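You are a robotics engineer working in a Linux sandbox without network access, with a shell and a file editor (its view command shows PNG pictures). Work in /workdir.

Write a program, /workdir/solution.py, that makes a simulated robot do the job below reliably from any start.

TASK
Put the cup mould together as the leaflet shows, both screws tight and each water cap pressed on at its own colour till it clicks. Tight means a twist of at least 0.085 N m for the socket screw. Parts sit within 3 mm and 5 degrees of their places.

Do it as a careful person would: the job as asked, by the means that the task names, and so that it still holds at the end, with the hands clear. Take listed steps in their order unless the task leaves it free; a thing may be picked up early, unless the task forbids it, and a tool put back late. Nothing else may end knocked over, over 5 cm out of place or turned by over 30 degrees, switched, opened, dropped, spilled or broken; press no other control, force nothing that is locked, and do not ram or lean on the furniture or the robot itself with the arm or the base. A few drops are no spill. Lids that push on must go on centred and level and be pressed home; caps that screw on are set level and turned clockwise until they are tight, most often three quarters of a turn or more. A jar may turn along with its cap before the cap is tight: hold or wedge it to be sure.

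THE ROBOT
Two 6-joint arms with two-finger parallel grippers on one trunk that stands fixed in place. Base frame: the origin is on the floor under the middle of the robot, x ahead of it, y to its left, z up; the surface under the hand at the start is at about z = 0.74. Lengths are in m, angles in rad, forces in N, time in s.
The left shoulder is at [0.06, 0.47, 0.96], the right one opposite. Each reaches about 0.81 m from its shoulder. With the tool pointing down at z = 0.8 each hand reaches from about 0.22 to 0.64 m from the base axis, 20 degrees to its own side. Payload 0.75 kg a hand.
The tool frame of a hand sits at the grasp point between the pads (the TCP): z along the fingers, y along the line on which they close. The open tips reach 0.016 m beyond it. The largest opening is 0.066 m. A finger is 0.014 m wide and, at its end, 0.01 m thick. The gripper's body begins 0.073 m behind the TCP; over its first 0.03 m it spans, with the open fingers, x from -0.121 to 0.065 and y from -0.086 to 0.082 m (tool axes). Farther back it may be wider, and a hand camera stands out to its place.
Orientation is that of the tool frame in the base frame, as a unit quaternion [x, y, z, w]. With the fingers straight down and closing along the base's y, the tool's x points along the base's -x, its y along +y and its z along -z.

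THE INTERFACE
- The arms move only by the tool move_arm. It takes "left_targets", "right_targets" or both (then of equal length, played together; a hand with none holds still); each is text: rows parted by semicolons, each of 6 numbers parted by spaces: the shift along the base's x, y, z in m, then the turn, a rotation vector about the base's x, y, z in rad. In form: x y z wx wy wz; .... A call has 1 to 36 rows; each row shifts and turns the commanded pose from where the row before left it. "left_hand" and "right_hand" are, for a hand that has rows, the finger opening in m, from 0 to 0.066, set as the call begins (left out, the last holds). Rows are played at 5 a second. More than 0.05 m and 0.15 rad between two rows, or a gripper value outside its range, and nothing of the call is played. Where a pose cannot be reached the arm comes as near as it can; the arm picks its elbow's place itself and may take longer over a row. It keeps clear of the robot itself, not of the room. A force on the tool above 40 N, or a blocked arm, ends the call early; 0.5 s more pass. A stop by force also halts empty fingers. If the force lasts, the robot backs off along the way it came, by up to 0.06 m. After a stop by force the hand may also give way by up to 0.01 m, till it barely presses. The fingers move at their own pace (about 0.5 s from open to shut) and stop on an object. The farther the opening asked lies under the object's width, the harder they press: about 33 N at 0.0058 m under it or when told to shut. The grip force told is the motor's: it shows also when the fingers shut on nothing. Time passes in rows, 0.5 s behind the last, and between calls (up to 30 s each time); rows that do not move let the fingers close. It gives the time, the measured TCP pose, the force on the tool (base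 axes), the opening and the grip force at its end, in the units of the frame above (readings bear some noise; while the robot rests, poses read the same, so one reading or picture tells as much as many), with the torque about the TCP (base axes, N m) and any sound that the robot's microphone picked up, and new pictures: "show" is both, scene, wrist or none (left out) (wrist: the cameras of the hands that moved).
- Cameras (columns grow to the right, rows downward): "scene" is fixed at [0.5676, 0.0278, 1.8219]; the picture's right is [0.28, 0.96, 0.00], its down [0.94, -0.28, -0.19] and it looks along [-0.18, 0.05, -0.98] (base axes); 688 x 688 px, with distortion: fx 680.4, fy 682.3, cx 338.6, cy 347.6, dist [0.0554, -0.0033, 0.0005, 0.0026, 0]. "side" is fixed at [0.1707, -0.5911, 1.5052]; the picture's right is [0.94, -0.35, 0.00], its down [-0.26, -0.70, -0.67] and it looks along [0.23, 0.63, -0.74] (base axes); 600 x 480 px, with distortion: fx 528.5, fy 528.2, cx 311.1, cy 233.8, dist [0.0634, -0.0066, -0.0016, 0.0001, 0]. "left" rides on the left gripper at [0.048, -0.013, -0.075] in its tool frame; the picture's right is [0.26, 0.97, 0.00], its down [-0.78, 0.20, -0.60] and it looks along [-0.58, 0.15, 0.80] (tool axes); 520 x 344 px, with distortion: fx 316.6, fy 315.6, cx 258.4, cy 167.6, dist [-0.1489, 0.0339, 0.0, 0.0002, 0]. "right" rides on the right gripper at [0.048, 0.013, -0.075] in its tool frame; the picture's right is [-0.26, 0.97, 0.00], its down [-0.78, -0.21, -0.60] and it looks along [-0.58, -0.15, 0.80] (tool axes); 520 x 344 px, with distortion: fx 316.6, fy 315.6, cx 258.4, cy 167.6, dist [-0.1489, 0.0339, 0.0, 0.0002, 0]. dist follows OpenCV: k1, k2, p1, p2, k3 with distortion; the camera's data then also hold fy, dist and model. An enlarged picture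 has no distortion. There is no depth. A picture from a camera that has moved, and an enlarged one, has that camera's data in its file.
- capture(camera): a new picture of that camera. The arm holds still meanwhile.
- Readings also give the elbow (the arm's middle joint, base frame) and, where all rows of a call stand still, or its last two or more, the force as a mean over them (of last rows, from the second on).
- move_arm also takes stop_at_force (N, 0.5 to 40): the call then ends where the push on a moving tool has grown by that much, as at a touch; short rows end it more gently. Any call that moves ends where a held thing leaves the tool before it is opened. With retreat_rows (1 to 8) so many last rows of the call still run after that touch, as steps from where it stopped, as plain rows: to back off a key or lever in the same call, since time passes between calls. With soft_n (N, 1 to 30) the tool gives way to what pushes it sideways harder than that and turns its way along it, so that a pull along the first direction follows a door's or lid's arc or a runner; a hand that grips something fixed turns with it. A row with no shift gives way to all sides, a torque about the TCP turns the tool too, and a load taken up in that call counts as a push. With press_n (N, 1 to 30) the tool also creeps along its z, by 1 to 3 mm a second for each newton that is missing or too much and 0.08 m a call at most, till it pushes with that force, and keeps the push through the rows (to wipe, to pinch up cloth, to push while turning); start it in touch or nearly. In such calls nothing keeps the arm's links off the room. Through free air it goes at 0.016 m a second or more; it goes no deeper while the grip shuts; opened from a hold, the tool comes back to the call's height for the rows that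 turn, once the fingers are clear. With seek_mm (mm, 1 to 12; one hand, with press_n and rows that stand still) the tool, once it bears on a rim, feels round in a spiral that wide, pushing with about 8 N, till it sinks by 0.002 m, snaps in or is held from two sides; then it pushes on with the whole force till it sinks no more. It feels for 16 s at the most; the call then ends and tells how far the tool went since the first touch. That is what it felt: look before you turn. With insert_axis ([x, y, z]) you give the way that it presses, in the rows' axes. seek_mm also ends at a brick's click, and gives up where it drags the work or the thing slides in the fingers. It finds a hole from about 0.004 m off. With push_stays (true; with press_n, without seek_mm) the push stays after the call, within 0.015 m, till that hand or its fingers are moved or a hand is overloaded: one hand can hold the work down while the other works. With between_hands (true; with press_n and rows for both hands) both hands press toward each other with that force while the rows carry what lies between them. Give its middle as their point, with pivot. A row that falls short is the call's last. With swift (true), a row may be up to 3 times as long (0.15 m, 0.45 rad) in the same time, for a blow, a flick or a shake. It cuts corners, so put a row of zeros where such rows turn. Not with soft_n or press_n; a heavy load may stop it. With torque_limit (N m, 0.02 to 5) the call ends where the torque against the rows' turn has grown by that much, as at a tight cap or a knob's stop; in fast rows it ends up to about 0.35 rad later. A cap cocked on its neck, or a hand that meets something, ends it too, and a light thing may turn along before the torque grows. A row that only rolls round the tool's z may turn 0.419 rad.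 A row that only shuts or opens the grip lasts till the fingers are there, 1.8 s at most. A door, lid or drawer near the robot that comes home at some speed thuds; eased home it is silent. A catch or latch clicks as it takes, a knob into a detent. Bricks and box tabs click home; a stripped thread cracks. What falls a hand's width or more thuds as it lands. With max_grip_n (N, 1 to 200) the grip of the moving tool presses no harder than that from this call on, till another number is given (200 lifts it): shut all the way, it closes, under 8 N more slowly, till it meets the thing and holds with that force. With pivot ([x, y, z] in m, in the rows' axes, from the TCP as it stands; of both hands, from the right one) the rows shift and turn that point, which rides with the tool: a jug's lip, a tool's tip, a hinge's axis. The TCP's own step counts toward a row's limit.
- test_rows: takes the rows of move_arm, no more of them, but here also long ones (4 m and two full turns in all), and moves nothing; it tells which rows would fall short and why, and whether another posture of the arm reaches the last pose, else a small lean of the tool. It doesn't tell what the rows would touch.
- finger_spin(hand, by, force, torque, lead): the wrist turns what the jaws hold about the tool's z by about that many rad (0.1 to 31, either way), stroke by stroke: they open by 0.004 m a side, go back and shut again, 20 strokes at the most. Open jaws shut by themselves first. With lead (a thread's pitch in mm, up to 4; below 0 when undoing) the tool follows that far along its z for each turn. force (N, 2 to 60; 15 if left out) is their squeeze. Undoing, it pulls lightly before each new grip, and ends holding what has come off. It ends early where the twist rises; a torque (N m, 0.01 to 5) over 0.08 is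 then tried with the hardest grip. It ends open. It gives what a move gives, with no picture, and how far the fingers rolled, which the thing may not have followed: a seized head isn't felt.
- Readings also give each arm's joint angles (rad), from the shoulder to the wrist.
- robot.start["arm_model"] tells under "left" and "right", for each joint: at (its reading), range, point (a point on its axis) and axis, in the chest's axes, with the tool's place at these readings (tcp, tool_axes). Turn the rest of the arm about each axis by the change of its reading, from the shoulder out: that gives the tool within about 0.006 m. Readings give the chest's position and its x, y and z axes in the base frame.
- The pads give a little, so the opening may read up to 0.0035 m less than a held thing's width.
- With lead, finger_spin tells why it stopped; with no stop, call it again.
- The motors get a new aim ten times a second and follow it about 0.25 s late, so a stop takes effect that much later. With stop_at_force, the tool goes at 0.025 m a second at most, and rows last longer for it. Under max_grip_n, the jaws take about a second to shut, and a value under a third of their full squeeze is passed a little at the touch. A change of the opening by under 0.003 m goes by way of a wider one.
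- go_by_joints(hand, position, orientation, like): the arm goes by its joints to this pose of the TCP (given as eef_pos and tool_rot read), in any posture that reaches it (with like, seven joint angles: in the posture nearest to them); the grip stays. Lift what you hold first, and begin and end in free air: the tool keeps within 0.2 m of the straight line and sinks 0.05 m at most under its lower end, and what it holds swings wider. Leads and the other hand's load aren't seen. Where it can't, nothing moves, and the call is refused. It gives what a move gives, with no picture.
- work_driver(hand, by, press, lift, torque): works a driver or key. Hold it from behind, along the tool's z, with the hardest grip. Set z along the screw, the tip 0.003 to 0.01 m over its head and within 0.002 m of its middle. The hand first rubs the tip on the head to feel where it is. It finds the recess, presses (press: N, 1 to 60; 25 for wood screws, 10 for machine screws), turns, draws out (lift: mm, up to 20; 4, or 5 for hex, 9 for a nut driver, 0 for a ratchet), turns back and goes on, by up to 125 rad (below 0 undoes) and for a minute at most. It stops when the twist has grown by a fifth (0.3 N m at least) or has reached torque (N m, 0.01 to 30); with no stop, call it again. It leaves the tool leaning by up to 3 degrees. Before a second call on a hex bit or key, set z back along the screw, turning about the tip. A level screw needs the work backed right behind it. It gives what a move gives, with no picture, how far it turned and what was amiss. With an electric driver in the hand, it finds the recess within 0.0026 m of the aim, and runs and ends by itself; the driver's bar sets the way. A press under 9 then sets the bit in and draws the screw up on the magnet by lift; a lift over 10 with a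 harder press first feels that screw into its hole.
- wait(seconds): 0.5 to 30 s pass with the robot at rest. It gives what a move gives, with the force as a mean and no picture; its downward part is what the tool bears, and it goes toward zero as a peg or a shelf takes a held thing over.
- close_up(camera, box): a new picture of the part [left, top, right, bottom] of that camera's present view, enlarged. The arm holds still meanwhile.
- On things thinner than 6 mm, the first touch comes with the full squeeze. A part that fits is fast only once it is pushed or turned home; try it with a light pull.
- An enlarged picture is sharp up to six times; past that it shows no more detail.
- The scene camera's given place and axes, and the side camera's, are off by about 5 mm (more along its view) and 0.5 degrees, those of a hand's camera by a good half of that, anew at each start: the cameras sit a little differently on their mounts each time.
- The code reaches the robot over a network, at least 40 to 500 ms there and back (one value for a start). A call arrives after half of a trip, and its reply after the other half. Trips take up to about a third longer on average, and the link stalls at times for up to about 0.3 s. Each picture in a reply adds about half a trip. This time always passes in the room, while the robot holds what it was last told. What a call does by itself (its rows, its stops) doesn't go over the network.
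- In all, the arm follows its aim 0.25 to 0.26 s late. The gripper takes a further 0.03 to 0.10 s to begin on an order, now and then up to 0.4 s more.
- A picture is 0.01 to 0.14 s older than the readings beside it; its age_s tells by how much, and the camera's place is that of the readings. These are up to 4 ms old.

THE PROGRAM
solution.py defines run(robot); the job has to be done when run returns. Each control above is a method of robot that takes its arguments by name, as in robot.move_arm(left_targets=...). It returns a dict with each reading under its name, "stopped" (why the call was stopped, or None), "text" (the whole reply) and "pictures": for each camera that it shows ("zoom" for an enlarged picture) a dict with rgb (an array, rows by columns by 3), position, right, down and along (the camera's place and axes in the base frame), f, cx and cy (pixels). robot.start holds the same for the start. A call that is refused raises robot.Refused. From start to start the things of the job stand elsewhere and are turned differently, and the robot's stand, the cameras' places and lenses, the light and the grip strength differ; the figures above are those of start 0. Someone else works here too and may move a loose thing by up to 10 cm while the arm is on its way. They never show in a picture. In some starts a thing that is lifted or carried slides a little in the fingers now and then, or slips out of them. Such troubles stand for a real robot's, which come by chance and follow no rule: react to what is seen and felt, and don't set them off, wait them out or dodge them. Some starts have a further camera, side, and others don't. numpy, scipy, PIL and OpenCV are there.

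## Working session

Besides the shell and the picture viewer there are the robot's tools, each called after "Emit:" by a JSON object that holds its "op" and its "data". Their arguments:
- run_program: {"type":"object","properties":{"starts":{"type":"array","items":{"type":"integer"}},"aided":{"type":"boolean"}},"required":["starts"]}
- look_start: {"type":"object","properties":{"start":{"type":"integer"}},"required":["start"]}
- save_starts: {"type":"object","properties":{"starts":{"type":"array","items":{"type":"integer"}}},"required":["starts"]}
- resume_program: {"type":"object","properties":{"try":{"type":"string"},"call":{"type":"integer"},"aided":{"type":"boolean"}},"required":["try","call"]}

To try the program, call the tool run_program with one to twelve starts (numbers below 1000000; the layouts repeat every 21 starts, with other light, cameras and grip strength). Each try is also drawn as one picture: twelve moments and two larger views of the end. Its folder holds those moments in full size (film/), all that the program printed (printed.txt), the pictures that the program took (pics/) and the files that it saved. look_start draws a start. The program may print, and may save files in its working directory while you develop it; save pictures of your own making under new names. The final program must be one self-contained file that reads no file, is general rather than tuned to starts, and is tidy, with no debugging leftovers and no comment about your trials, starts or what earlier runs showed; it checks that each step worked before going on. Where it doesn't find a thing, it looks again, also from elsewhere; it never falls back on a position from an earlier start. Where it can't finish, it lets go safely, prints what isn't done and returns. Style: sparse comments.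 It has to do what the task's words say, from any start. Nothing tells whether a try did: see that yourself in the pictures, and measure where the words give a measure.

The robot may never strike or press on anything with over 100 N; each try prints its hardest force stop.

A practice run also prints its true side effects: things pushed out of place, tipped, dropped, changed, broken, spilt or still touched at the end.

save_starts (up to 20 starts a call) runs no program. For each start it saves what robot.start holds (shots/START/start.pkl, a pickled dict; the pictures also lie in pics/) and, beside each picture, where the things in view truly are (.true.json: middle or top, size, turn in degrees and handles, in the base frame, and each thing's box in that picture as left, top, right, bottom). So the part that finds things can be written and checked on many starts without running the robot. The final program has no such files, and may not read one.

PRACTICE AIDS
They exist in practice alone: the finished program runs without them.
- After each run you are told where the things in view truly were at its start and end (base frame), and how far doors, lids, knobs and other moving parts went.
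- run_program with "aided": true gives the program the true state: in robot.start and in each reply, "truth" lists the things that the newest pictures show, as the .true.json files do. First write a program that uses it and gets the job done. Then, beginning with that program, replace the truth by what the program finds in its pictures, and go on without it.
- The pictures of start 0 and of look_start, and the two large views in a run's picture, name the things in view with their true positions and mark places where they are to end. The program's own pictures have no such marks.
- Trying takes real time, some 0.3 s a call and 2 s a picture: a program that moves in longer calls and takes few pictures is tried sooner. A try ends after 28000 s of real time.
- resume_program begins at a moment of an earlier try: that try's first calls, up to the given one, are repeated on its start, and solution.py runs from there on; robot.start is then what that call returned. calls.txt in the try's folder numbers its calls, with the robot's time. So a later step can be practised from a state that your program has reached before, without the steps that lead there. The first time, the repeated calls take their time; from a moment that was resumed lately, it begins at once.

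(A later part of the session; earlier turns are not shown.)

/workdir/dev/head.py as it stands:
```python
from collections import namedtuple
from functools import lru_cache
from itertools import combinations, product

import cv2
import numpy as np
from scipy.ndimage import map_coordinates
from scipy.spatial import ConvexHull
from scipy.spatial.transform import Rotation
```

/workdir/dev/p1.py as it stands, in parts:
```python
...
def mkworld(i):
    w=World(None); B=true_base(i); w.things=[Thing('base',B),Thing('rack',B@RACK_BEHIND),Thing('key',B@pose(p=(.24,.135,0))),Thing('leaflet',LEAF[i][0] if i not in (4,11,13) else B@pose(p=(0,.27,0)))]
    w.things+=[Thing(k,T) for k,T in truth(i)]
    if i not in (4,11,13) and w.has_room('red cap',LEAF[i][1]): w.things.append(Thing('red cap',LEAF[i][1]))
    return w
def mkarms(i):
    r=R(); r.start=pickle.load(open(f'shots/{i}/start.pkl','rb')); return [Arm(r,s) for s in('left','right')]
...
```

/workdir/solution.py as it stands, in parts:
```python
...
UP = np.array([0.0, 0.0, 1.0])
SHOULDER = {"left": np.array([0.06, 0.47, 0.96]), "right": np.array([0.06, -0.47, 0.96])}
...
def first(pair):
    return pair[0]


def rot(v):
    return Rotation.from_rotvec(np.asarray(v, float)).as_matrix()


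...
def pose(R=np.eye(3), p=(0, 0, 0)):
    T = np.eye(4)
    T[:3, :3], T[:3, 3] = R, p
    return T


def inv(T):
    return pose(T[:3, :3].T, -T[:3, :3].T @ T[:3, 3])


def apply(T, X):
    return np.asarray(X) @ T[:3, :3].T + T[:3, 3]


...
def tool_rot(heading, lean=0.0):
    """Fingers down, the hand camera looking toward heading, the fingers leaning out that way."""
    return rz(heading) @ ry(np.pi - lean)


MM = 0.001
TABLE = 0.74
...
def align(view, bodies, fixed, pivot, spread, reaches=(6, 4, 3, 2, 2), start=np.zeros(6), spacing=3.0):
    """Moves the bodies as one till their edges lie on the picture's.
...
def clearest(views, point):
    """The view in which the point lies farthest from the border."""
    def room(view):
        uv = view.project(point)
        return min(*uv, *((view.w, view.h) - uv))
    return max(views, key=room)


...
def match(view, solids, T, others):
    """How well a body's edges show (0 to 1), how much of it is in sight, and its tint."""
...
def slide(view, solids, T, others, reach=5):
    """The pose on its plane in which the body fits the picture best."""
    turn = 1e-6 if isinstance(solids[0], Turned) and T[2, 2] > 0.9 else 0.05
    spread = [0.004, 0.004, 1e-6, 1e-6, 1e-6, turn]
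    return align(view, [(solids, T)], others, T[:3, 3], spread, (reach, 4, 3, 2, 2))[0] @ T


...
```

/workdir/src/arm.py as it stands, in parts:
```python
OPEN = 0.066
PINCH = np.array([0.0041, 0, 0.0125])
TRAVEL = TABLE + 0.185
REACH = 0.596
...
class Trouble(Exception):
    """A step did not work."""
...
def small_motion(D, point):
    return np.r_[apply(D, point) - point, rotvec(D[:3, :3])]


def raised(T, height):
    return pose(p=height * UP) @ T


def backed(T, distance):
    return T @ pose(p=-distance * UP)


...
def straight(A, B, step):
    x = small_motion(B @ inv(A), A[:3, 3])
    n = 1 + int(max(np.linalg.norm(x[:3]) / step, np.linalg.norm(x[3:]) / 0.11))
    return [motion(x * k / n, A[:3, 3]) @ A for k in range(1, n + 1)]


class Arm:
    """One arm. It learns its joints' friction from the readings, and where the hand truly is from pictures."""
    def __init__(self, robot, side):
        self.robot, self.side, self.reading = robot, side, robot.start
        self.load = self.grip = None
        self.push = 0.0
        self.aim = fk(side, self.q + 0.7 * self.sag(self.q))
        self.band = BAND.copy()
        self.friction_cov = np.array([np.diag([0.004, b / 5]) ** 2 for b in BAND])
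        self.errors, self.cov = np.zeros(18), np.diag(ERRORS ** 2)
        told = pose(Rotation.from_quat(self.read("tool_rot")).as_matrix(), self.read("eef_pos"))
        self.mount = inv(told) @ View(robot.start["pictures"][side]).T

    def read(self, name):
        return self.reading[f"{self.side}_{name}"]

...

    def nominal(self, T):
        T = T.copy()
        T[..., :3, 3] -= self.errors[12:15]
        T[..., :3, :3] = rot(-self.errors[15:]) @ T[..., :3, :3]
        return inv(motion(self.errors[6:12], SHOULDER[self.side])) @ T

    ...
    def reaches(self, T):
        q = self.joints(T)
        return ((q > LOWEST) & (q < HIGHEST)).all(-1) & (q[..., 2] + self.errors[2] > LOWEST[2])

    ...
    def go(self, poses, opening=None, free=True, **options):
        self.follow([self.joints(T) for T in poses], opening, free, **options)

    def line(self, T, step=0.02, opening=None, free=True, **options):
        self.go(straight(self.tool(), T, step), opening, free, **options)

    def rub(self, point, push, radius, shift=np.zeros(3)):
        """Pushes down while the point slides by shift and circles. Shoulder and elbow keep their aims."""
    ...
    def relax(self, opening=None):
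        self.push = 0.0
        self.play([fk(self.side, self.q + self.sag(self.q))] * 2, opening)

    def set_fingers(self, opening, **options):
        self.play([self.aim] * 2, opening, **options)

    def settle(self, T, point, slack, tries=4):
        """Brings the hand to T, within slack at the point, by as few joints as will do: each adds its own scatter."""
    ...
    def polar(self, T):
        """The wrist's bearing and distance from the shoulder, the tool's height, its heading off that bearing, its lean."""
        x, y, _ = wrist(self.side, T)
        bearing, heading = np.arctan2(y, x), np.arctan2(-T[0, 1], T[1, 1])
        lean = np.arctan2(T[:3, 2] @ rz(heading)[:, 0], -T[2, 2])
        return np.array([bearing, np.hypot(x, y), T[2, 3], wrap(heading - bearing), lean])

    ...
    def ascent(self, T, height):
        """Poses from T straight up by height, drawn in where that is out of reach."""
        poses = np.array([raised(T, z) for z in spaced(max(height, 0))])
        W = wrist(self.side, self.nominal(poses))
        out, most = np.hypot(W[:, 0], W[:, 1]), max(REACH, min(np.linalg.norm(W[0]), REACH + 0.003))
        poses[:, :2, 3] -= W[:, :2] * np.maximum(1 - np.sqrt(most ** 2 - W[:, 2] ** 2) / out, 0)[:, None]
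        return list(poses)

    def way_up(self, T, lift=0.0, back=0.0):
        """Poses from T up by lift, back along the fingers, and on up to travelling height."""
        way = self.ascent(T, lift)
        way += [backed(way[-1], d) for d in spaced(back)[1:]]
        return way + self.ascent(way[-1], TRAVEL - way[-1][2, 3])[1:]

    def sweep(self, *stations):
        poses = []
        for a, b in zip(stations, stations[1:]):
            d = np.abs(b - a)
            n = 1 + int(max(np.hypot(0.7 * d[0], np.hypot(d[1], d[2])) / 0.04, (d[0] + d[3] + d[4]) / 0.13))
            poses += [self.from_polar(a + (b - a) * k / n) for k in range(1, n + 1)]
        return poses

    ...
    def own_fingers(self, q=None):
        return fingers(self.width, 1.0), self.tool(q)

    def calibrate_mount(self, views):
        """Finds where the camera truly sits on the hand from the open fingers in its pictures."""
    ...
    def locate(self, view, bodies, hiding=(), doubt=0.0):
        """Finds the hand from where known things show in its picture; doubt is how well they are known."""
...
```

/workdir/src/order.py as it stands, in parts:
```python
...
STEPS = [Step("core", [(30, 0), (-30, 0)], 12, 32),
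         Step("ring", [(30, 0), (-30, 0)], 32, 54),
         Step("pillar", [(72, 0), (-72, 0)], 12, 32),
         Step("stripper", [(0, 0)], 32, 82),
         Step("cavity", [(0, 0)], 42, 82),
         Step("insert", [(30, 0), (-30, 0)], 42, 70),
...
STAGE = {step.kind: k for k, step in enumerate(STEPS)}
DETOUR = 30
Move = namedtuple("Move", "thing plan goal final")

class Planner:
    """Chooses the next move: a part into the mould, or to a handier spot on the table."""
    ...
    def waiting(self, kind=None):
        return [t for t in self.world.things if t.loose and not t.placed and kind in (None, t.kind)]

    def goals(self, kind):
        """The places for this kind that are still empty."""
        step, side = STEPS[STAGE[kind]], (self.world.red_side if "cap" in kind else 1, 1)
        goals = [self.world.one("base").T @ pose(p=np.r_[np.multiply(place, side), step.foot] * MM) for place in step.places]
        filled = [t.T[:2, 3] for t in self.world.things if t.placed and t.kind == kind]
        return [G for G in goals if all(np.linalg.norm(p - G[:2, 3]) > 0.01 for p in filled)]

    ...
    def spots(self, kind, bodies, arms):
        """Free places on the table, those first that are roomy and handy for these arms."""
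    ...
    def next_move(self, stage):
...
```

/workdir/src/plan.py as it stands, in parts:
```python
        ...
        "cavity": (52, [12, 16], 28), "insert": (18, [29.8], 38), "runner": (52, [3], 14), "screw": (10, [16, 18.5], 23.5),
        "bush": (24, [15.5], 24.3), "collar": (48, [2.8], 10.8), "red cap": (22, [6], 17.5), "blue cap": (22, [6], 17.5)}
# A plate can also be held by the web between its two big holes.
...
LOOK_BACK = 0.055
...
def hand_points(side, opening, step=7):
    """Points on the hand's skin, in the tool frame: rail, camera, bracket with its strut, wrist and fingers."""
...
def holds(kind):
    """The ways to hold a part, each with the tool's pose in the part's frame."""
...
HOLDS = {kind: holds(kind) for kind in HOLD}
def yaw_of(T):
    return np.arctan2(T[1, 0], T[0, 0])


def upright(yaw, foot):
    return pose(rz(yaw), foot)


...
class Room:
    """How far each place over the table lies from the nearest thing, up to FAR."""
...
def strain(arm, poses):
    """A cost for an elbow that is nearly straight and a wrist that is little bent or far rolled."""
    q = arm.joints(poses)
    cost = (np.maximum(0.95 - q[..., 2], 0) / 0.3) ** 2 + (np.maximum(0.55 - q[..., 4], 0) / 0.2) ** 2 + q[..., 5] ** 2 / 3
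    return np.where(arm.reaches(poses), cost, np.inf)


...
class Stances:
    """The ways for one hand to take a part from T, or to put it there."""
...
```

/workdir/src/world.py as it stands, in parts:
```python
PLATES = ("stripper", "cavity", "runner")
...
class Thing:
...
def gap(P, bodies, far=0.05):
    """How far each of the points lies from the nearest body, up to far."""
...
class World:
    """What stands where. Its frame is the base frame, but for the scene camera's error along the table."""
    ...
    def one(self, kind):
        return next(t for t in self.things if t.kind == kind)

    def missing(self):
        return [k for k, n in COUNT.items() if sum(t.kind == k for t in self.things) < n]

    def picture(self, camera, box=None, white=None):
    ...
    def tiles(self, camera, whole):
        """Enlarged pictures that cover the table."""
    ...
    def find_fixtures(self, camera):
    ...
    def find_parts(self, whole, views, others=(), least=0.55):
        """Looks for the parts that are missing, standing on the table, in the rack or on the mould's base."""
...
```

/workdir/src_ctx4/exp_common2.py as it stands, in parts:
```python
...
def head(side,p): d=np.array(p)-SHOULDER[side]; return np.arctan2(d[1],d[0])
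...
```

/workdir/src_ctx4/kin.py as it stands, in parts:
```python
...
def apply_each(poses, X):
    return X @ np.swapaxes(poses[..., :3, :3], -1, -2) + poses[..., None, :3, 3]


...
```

```bash
cd /workdir; cat > src/job.py <<'E'


COARSE = np.array([0.002, 0.002, 0.001, 0.03, 0.03, 0.03])
SNUG = np.array([0.001, 0.001, 0.0008, 0.02, 0.02, 0.03])
FINE = np.array([0.0005, 0.0005, 0.0015, 0.012, 0.012, 0.05])
SCREW_HOME = 0.066


class Job:
    def __init__(self, robot):
        self.robot = robot
        self.world = World(robot)
        self.arms = [Arm(robot, side) for side in ("left", "right")]
        self.out = list(self.arms)

    def route(self, arm, T):
        """A way up to travelling height and across to T that is within reach and clear of things."""
        up = arm.way_up(arm.tool())
        a, b = arm.polar(up[-1]), arm.polar(T)
        P = hand_points(arm.side, OPEN, 20)
        if arm.load:
            P = np.vstack([P, apply(arm.grip, arm.load.solids[0].skin[::4])])
        choices = [[]] + [[np.r_[c[0], r, c[2:]] for c in (a, b)] for r in (0.5, 0.43, 0.36)]
        choices += [[np.r_[c[0], 0.4, c[2:4], 0] for c in (a, b)]]
        for via in choices:
            across = np.array(arm.sweep(a, *via, b))
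            ends = gap(apply_each(np.array([up[-1], T]), P), self.world.bodies(arm.load)).min()
            clear = gap(apply_each(across, P), self.world.bodies(arm.load)).min()
            if arm.reaches(across[:-1]).all() and clear > min(0.012, ends - 0.002):
                return up[1:] + list(across[:-1]) + [T]
        raise Trouble(f"no way for the {arm.side} arm")

    def travel(self, arm, way, opening=None):
        """Goes to the upper end of the way, and down it."""
        for other in self.out[:]:
            if other is not arm:
                self.park(other)
        self.out = [arm]
        arm.go(self.route(arm, way[-1]) + way[-2::-1], opening)

    def park(self, arm):
        s = np.sign(SHOULDER[arm.side][1])
        arm.go(self.route(arm, pose(tool_rot(0.9 * s), (0.22, 0.68 * s, 0.98))))
        self.out.remove(arm)

    def lookout(self, arm, point, turn, lean):
        """A pose at travelling height from which the hand's camera looks at the point, or as near as it gets."""
        bearing = np.arctan2(*(point - SHOULDER[arm.side])[1::-1])
        R = tool_rot(bearing + turn, lean)
        eye, along = R @ arm.mount[:3, 3], R @ rot((0, 0.1, 0)) @ arm.mount[:3, 2]
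        return arm.ascent(pose(R, point - eye - along * (point[2] - TRAVEL - eye[2]) / along[2]), 0)[0]

    def calibrate(self, arm):
        world, views = self.world, []
        centre = world.one("base").middle
        own = min((t.middle for t in world.things if t.loose), key=lambda p: abs(p[1] - 0.8 * SHOULDER[arm.side][1]))
        for point, turn, lean in ((own, 0, 0), (centre, 0, 0.05), (centre, 0.7, 0.15), (centre, -0.7, 0.15), (centre, 0, 0.4)):
            T = self.lookout(arm, point, turn, lean)
            if arm.reaches(T):
                self.travel(arm, [T], OPEN)
                views.append(arm.view())
        arm.calibrate_mount(views)
        bodies = world.bodies(world.one("leaflet"))
        shares = [arm.locate(view, bodies, doubt=0.0003) for view in views[1:] + views[:1]]
        if sum(share > 0.55 for share in shares) < 2:
            raise Trouble(f"the {arm.side} hand's camera does not find the mould")

    def look_at(self, arm, thing, reach=9):
        """Sets a standing part's place right from the hand's picture."""
        world, view = self.world, arm.view()
        others = world.bodies(thing, world.one("leaflet"))
        arm.locate(view, [*others, thing.body], doubt=0.001)
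        others.append(arm.own_fingers())
        T = slide(view, thing.solids, thing.T, others, reach)
        score = match(view, thing.solids, T, others)[0]
        log("   seen", thing.kind, round(score, 2), ((T - thing.T)[:3, 3] * 1e3).round(1))  #D
        if score < 0.45:
            raise Trouble(f"the {thing.kind} is not where it was")
        thing.T = T

    def take(self, thing, plan):
        arm, kind, hold, stance = plan.arm, thing.kind, plan.hold, plan.take
        turn = stance.yaw - yaw_of(thing.T)

        def part():
            return upright(yaw_of(thing.T) + turn, thing.T[:3, 3])

        self.travel(arm, arm.way_up(backed(part() @ hold.tool, LOOK_BACK), 0, stance.back - LOOK_BACK), stance.opening)
        arm.retreat = (0, stance.back - LOOK_BACK)
        self.look_at(arm, thing)
        arm.line(backed(part() @ hold.tool, 0.02), 0.012)
        arm.retreat = (0, stance.back - 0.02)
        self.look_at(arm, thing, 6)
        tool = part() @ hold.tool
        arm.retreat = (0, stance.back)
        arm.line(backed(tool, 0.003), 0.005)
        n = arm.settle(tool, apply(tool, PINCH), COARSE if hold.width > 0.015 and stance.cost < 5 else SNUG)
        log("   at grasp", n, (small_motion(arm.tool() @ inv(tool), apply(tool, PINCH)) * 1e3).round(1))  #D
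        arm.opening = stance.opening
        arm.set_fingers(0)
        log("   gripped", arm.width, arm.read("gripper_force"), (small_motion(arm.tool() @ inv(tool), apply(tool, PINCH)) * 1e3).round(1))  #D
        if not -0.0045 < arm.width - hold.width < 0.002:
            raise Trouble(f"the fingers missed the {kind}")
        grip = pose(inv(hold.tool)[:3, :3], (inv(arm.tool()) @ part())[:3, 3] * (1, 0, 1))
        arm.load, arm.hold, arm.grip, arm.retreat = thing, hold, grip, stance.way
        arm.first_grip = grip  #D
        self.withdraw(arm)
        log("   lifted", arm.width, arm.read("contact_force"))  #D
        self.check_grip(arm, arm.view())

    def withdraw(self, arm):
        """Leaves by the way that was planned, gently at first."""
        way = arm.way_up(arm.tool(), *arm.retreat)
        if len(way) > 1:
            arm.go(straight(way[0], way[1], 0.005) + way[2:], free=False)
        arm.retreat = (0, 0)

    def check_grip(self, arm, view):
        """Measures how the part sits in the fingers, and gives the share of its edges that show there."""
        thing, tool = arm.load, arm.tool()
        if arm.width < arm.hold.width - 0.0055:
            raise Trouble(f"the {thing.kind} has slipped from the fingers")
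        held, pinch, across = tool @ arm.grip, apply(tool, PINCH), tool[:3, 1]
        up = held[:3, 2]
        ahead = np.cross(across, up)
        shifts = [0.0008 * ahead, 0.0001 * across, 0.0004 * up]
        turns = [0.002 * ahead, 0.015 * across, (0.003 if thing.kind in PLATES else 1e-6) * up]
        spread = np.array([np.r_[s, 0, 0, 0] for s in shifts] + [np.r_[0, 0, 0, t] for t in turns]).T

        def fit(reaches, tilt=0.0):
            return align(view, [(thing.solids, held)], [arm.own_fingers()], pinch, spread, reaches,
                         np.r_[0, 0, 0, tilt * across], 2.0)[1::-1]

        share, D = fit((3, 2, 2))
        if share < 0.8:
            other = max((fit((10, 8, 6, 4, 3, 2, 2), tilt) for tilt in (0, -0.06, 0.06)), key=first)
            if other[0] > share + 0.05:
                share, D = other
        thing.T = D @ held
        arm.grip = inv(tool) @ thing.T
        x = small_motion(inv(arm.first_grip) @ arm.grip, np.zeros(3))  #D
        log("   in hand", round(share, 2), (x[:3] * 1e3).round(2), np.degrees(x[3:]).round(2))  #D
        return share

    def top(self):
        """The plate that lies uppermost, or the base."""
        return max((t for t in self.world.things if t.kind == "base" or t.placed and t.kind in PLATES), key=lambda t: t.T[2, 3])

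    def sight(self, arm, but=None):
        """Takes a picture at the mould, and from it the places of the hand, its load and the top plate."""
        view, things = arm.view(), self.world.things
        if arm.load:
            self.check_grip(arm, view)
        fixed = [t for t in things if t is not but and (t.placed or t.kind in ("base", "rack"))]
        arm.locate(view, [t.body for t in fixed], [t.body for t in things if t.loose and t not in fixed])
        top = self.top()
        if top.loose and top is not but:
            others = [*self.world.bodies(top), arm.own_fingers()]
            D, seen, _ = align(view, [top.body], others, top.T[:3, 3], [4e-4, 4e-4, 1e-6, 1e-6, 1e-6, 0.002], (3, 2, 2))
            if seen > 0.6:
                top.T = D @ top.T
            log("   top", round(seen, 2), ((top.T - self.world.one("base").T)[:2, 3] * 1e3).round(2))  #D
        return view

    def off(self, arm, goal):  #D
        x = small_motion(inv(goal) @ arm.held(), np.zeros(3))  #D
        return np.r_[x[:3] * 1e3, np.degrees(x[3:])].round(2)  #D

    def let_go(self, arm, stance, T):
        arm.load.T, arm.load, arm.retreat = T, None, (0, stance.back)
        arm.relax()
        arm.set_fingers(stance.opening)
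        arm.line(backed(arm.tool(), 0.04), 0.008, free=False)
        arm.retreat = (0, stance.back - 0.04)

    def stand(self, arm, stance, spot):
        """Sets the part down on the table."""
        thing, T = arm.load, upright(stance.yaw, spot[:3, 3])
        self.travel(arm, arm.way_up(raised(T, 0.012) @ inv(arm.grip)))
        view = arm.view()
        self.check_grip(arm, view)
        arm.locate(view, self.world.bodies(thing, self.world.one("leaflet")), [thing.body], doubt=0.001)
        arm.settle(raised(T, 0.004) @ inv(arm.grip), T[:3, 3], np.array([0.003, 0.003, 0.0015, 0.012, 0.012, 0.05]))
        T[:2, 3] = arm.held()[:2, 3]
        for _ in range(4):
            if arm.held()[2, 3] > TABLE + 0.0004:
                arm.line(raised(arm.tool(), TABLE - 0.0003 - arm.held()[2, 3]), 0.002, free=False)
                log("   lowered", self.off(arm, T), arm.read("contact_force"))  #D
        self.let_go(arm, stance, upright(yaw_of(arm.held()), [*arm.held()[:2, 3], TABLE]))
        self.look_at(arm, thing)
        self.withdraw(arm)

    def fit(self, arm, stance, goal):
        """Puts the part into the mould: it is rubbed round the rim till it sinks, and then pressed home."""
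        thing, base = arm.load, self.world.one("base")
        step = STEPS[STAGE[thing.kind]]
        rim = (step.rim - step.foot) * MM
        host = base if thing.kind in PLATES or "cap" in thing.kind else self.top()
        half_turns = round((yaw_of(host.T) - yaw_of(base.T)) / np.pi)
        level = upright(yaw_of(base.T) + np.pi * half_turns, [*base.T[:2, 3], host.T[2, 3]])
        seat = inv(level) @ upright(stance.yaw, goal[:3, 3])
        slack = FINE * (1, 1, 1, 1, 1, 0.12) * 1.5 if thing.kind in PLATES else FINE

        def at(height):
            return raised(host.T @ seat, height) @ inv(arm.grip)

        def off():
            return (arm.held() - host.T @ seat)[:3, 3]

        self.travel(arm, arm.way_up(at(max(stance.way[0], rim + 0.01))))
        self.sight(arm)
        arm.retreat = (stance.way[0], 0)
        for attempt in range(9):
            if attempt % 3 == 0:
                arm.line(at(rim + 0.006), 0.008, free=attempt == 0)
                self.sight(arm)
                log("   hover", self.off(arm, host.T @ seat))  #D
                arm.settle(at(rim + 0.004), goal[:3, 3] + rim * UP, slack, 2)
                log("   ready", self.off(arm, host.T @ seat))  #D
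                arm.line(at(rim - 0.0005), 0.002, free=False)
                log("   touch", self.off(arm, host.T @ seat), arm.read("contact_force"))  #D
            else:
                self.sight(arm)
                log("   stuck at", self.off(arm, host.T @ seat))  #D
            arm.rub(arm.held()[:3, 3], 6 + attempt % 3, 0.001 + 0.0005 * attempt, -off() * (1, 1, 0))
            log("   rubbed", self.off(arm, host.T @ seat), arm.read("contact_force"))  #D
            if off()[2] < rim - 0.003:
                break
        else:
            raise Trouble(f"the {thing.kind} does not go in")
        for push in (6, 10, 14, 18, 22):
            height = np.inf
            while 0.001 < off()[2] < height - 0.004:
                height = off()[2]
                arm.line(at(max(height - 0.02, 0)), 0.003, free=False)
                log("   down", self.off(arm, host.T @ seat), arm.read("contact_force"))  #D
            arm.rub(arm.held()[:3, 3], push, 0.0001 * (push - 6))
            log("   pressed", push, self.off(arm, host.T @ seat), arm.read("contact_force"))  #D
            if off()[2] < 0.001 and ("cap" not in thing.kind or push > 12):
                break
        thing.placed = True
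        self.let_go(arm, stance, host.T @ seat)
        self.measure(arm, thing)
        self.withdraw(arm)

    def measure(self, arm, thing):
        """How far a part in the mould stands over its place."""
        view = self.sight(arm, thing)
        others = [*self.world.bodies(thing), arm.own_fingers()]
        D, share, C = align(view, [thing.body], others, thing.T[:3, 3], [0.0005, 0.0005, 0.004, 0.01, 0.01, 0.005], (12, 8, 6, 4, 3, 2, 2))
        log("   placed", round(share, 2), (small_motion(D, thing.T[:3, 3]) * 1e3).round(1))  #D
        return small_motion(D, thing.T[:3, 3])[2]

    def tighten(self, screw):
        """Turns the screw in by strokes of the whole hand about its axis."""
        arm, hold, yaws = self.planner.strokes(screw)
        log("tighten", arm.side, np.degrees(hold.lean), np.degrees(yaws[[0, -1]]), hold.tool[:3, 3])  #D
        plate = self.top()
        seat = inv(plate.T) @ screw.T

        def at(yaw, height=0.0):
            screw.T[:2, 3] = (plate.T @ seat)[:2, 3]
            return upright(yaw, [*screw.T[:2, 3], TABLE + SCREW_HOME + height]) @ hold.tool

        self.travel(arm, arm.way_up(at(yaws[0], 0.02)), hold.openings[0])
        arm.retreat = (0.02, 0)
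        for stroke in range(int(5 * 2 * np.pi / (yaws[0] - yaws[-1])) + 2):
            screw.T = raised(screw.T, self.measure(arm, screw))
            arm.line(at(yaws[0], 0.002), 0.004)
            arm.settle(at(yaws[0]), screw.middle, SNUG * (1, 1, 0.7, 1, 1, 2))
            log("   stroke", stroke, round((screw.T[2, 3] - TABLE) * 1e3, 2), (small_motion(arm.tool() @ inv(at(yaws[0])), screw.middle) * 1e3).round(1))  #D
            arm.set_fingers(0)
            log("   shut", arm.width, arm.read("gripper_force"), arm.read("wrist_torque"))  #D
            for part in np.array_split(yaws[1:], 3):
                arm.go([at(yaw) for yaw in part], free=False, push=2.0 if stroke < 3 else 0.0)
                log("      ", arm.width, arm.read("contact_force"), arm.read("wrist_torque"), (small_motion(arm.tool() @ inv(at(part[-1])), screw.middle) * 1e3).round(1))  #D
            arm.relax()
            arm.set_fingers(hold.openings[0])
            arm.go([at(yaw, 0.003) for yaw in yaws[::-1]])
        self.withdraw(arm)

    def survey(self):
        for arm in self.out[:]:
            self.park(arm)
        self.world.look_again("scene")

    def recover(self):
        """Frees the hands, setting down what they still hold, and looks at everything anew."""
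        for arm in self.out[:]:
            if arm.load and arm.width < arm.hold.width - 0.0055:
                self.world.things.remove(arm.load)
                arm.load = None
            if not arm.load:
                arm.relax(max(arm.opening, arm.width))
            self.withdraw(arm)
            if arm.load:
                self.stand(arm, *self.planner.refuge(arm))
        self.survey()

    def carry_out(self, move):
        log(move.thing.kind, move.plan.arm.side, np.degrees(move.plan.hold.lean).round(), [np.round(np.hstack(s), 3) for s in move.plan[3:]], move.thing.T[:3, 3], move.goal[:3, 3], move.final)  #D
        self.take(move.thing, move.plan)
        (self.fit if move.final else self.stand)(move.plan.arm, move.plan.put, move.goal)

    def assemble(self):
        troubles = 0
        for stage, step in enumerate(STEPS):
            while self.planner.goals(step.kind):
                try:
                    self.carry_out(self.planner.next_move(stage))
                except Trouble as trouble:
                    log("TROUBLE", trouble)  #D
                    troubles += 1
                    if troubles > 4:
                        raise
                    self.recover()
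            if step.kind == "screw":
                for screw in [t for t in self.world.things if t.kind == "screw"]:
                    self.tighten(screw)
        for arm in self.out[:]:
            self.park(arm)

    def prepare(self):
        for arm in self.arms:
            self.park(arm)
        self.world.find_parts(*self.world.find_fixtures("scene"))
        log("missing", self.world.missing())  #D
        self.planner = Planner(self.world, self.arms)
        for arm in self.arms:
            self.calibrate(arm)
E
cat >> src/order.py <<'E'

    def refuge(self, arm):
        """A stance and a spot for setting down what the hand holds."""
        kind, bodies = arm.load.kind, self.world.bodies(arm.load)
        room, h = Room(bodies), next(h for h, hold in enumerate(HOLDS[kind]) if hold is arm.hold)
        found = [(Stances(room, arm, kind, spot, False).best(h), spot) for spot in self.spots(kind, bodies, [arm])]
        found = [(stance.cost + 0.3 * k, stance, spot) for k, (stance, spot) in enumerate(found) if stance.cost < np.inf]
        if not found:
            raise Trouble(f"no room to set the {kind} down")
        return min(found, key=first)[1:]

    def strokes(self, screw):
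        """The arm, hold and falling headings that give the longest stroke with a good bite on the screw's head."""
        room, best = Room(self.world.bodies(screw)), (np.inf,)
        yaws = np.radians(np.arange(360, -360, -7.5))
        frames = np.array([upright(yaw, [*screw.T[:2, 3], TABLE + SCREW_HOME]) for yaw in yaws])
        for arm, hold in product(self.arms, HOLDS["head"]):
            tools = frames @ hold.tool
            strains = strain(arm, np.array([tools, raised(tools, 0.025)])).max(0)
            fit = strains < 3
            if fit.any():
                P = hand_points(arm.side, hold.openings[0], 14)
                fit[fit] = room.gap(apply_each(tools[fit], P[P[:, 2] < 0])).min(1) > 0.005
            for n in (24, 20, 16, 13, 10, 8, 6):
                for i in np.flatnonzero(np.convolve(fit, np.ones(n + 1), "valid") > n):
                    cost = hold.cost + 40 / n + strains[i:i + n + 1].mean()
                    best = min(best, (cost, arm, hold, yaws[i:i + n + 1]), key=first)
        if best[0] == np.inf:
            raise Trouble("no way to turn the screw")
        return best[1:]
E
python3 - <<'E'
p='/workdir/src/plan.py'; s=open(p).read()
s=s.replace('''"blue cap": (22, [6], 17.5)}''','''"blue cap": (22, [6], 17.5),
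        "head": (10, [18.7], 23.5)}''')
open(p,'w').write(s)
p='/workdir/src/job.py'; s=open(p).read()
s=s.replace("SCREW_HOME = 0.066\n","")
open(p,'w').write(s)
p='/workdir/src/order.py'; s=open(p).read()
s=s.replace("DETOUR = 30\n","SCREW_HOME = 0.066\nDETOUR = 30\n")
open(p,'w').write(s)
p='/workdir/src/arm.py'; s=open(p).read()
s=s.replace("self.load = self.grip = None\n        self.push = 0.0\n","self.load = self.hold = self.grip = None\n        self.push, self.opening, self.retreat = 0.0, OPEN, (0, 0)\n")
s=s.replace('''    def nominal(self, T):''','''    def held(self):
        return self.tool() @ self.grip

    def nominal(self, T):''')
s=s.replace('''        out, most = np.hypot(W[:, 0], W[:, 1]), max(REACH, min(np.linalg.norm(W[0]), REACH + 0.003))
''','''        out, most = np.hypot(W[:, 0], W[:, 1]), np.clip(np.linalg.norm(W[0]), REACH, REACH + 0.002)
''')
open(p,'w').write(s)
p='/workdir/src/world.py'; s=open(p).read()
s+='''
    def look_again(self, camera, others=()):
        """Forgets the loose parts that no longer show in their places, and looks for them."""
        whole = self.picture(camera)
        views = self.tiles(camera, whole)
        for thing in [t for t in self.things if t.loose and not t.placed]:
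            view, rest = clearest(views, thing.middle), [*self.bodies(thing), *others]
            seen = Thing(thing.kind, slide(view, thing.solids, thing.T, rest))
            log("   still there", thing.kind, round(self.score(view, seen, rest), 2), ((seen.T - thing.T)[:2, 3] * 1e3).round(1))  #D
            if self.score(view, seen, rest) < 0.55:
                self.things.remove(thing)
            elif np.linalg.norm(seen.middle - thing.middle) > 0.002:
                thing.T = seen.T
        self.find_parts(whole, views, others)
        log("missing", self.missing())  #D
'''
open(p,'w').write(s)
E
cat > dev/main.py <<'E'


def run(robot):
    robot = Counted(robot)
    try:
        job = Job(robot)
        job.prepare()
        job.assemble()
    except Exception:
        traceback.print_exc(file=__import__("sys").stdout)
    pickle.dump(LOG, open("log.pkl", "wb"))
E
cat > dev/log.py <<'E'


import pickle, time, traceback
np.set_printoptions(precision=4, suppress=True, linewidth=200)
LOG = []
CALLS = [0, 0.0, time.time(), 0]
def log(*a):
    print(f"[{CALLS[0]} p{CALLS[3]} {CALLS[1]:.0f}s {time.time() - CALLS[2]:.0f}r]", *a, flush=True)
class Counted:
    def __init__(s, robot):
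        s.robot, s.start, s.Refused = robot, robot.start, robot.Refused
        s.seen = {}
    def __getattr__(s, name):
        def f(**k):
            CALLS[0] += 1
            r = getattr(s.robot, name)(**k)
            CALLS[1] = r.get("t", CALLS[1])
            CALLS[3] += bool(r.get("pictures"))
            if name not in ("capture", "close_up"):
                odd = [l for l in r["text"].split("\n") if not l.startswith(("t:", "left_", "right_", "chest"))]
                if odd: log("      TEXT", " | ".join(odd)[:300])
            for x in r.get("truth") or []:
                if "screw" in x["name"] and x["foot_top_z"][0] > 0.8:
                    key = tuple(np.round(x["centre"][:2], 2)); val = (x["foot_top_z"], x.get("yaw"))
                    if s.seen.get(key) != val and x["foot_top_z"][0] < 0.815: s.seen[key] = val; log("      TRUTH", x)
            return r
        return f
E
cat > dev/build.py <<'E'
import sys
main=sys.argv[1] if len(sys.argv)>1 else 'dev/main.py'
files=['dev/head.py']+[f'src/{n}.py' for n in('kin','shapes','parts','vision','find','world')]+['dev/log.py']+[f'src/{n}.py' for n in('arm','plan','order','job')]+[main]
s=''.join(open(f).read() for f in files)
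open('solution.py','w').write(s); compile(s,'solution.py','exec')
E
python3 dev/build.py; python3 -m pyflakes solution.py 2>&1 | head
cat > dev/p4.py <<'E'
exec(open('dev/p1.py').read().split("if __name__")[0])
for i in (2,0,1,5,8,10,13,6):
    arms=mkarms(i); w=mkworld(i); w.red_side=1; P=Planner(w,arms)
    for step in STEPS[:8]:
        for t,G in zip(P.waiting(step.kind),P.goals(step.kind)): t.T=G; t.placed=True
    for s in [t for t in w.things if t.kind=='screw']:
        t0=time.time(); a,h,y=P.strokes(s); print(i,a.side,np.degrees(h.lean),round(h.cost,1),np.degrees(y[[0,-1]]),np.linalg.norm((s.T[:3,3]-SHOULDER[a.side])[:2]).round(3),h.tool[:3,3]*1e3,round(time.time()-t0,1))
E
python3 dev/p4.py
```

```text
python3.13: No module named pyflakes
2 right 0.0 0.7 [135. -45.] 0.502 [ 4.1  0.  34. ] 1.5
2 right 0.0 0.7 [142.5 -37.5] 0.565 [ 4.1  0.  34. ] 0.3
0 right 14.999999999999998 1.5 [105. -15.] 0.608 [ 0.7251  0.     35.8339] 0.4
0 left 0.0 0.7 [  45. -135.] 0.542 [ 4.1  0.  34. ] 0.2
1 right 8.0 1.0 [135. -45.] 0.573 [ 2.3204  0.     35.1176] 0.4
1 left 8.0 1.0 [  45. -135.] 0.578 [ 2.3204  0.     35.1176] 0.2
5 left 8.0 1.0 [  52.5 -127.5] 0.582 [ 2.3204  0.     35.1176] 0.5
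5 left 0.0 0.7 [  60. -120.] 0.492 [ 4.1  0.  34. ] 0.3
8 right 29.000000000000004 2.9 [90.  -7.5] 0.644 [-2.4742  0.     36.4934] 0.3
8 left 8.0 1.0 [  45. -135.] 0.578 [ 2.3204  0.     35.1176] 0.2
10 right 0.0 0.7 [127.5 -52.5] 0.51 [ 4.1  0.  34. ] 0.4
10 right 0.0 0.7 [135. -45.] 0.559 [ 4.1  0.  34. ] 0.3
13 left 22.0 2.2 [ 22.5 -97.5] 0.613 [-0.8811  0.     36.2948] 0.2
13 left 0.0 0.7 [  60. -120.] 0.517 [ 4.1  0.  34. ] 0.3
6 left 14.999999999999998 1.5 [  15. -105.] 0.611 [ 0.7251  0.     35.8339] 1.1
6 left 0.0 0.7 [  52.5 -127.5] 0.508 [ 4.1  0.  34. ] 0.3
```

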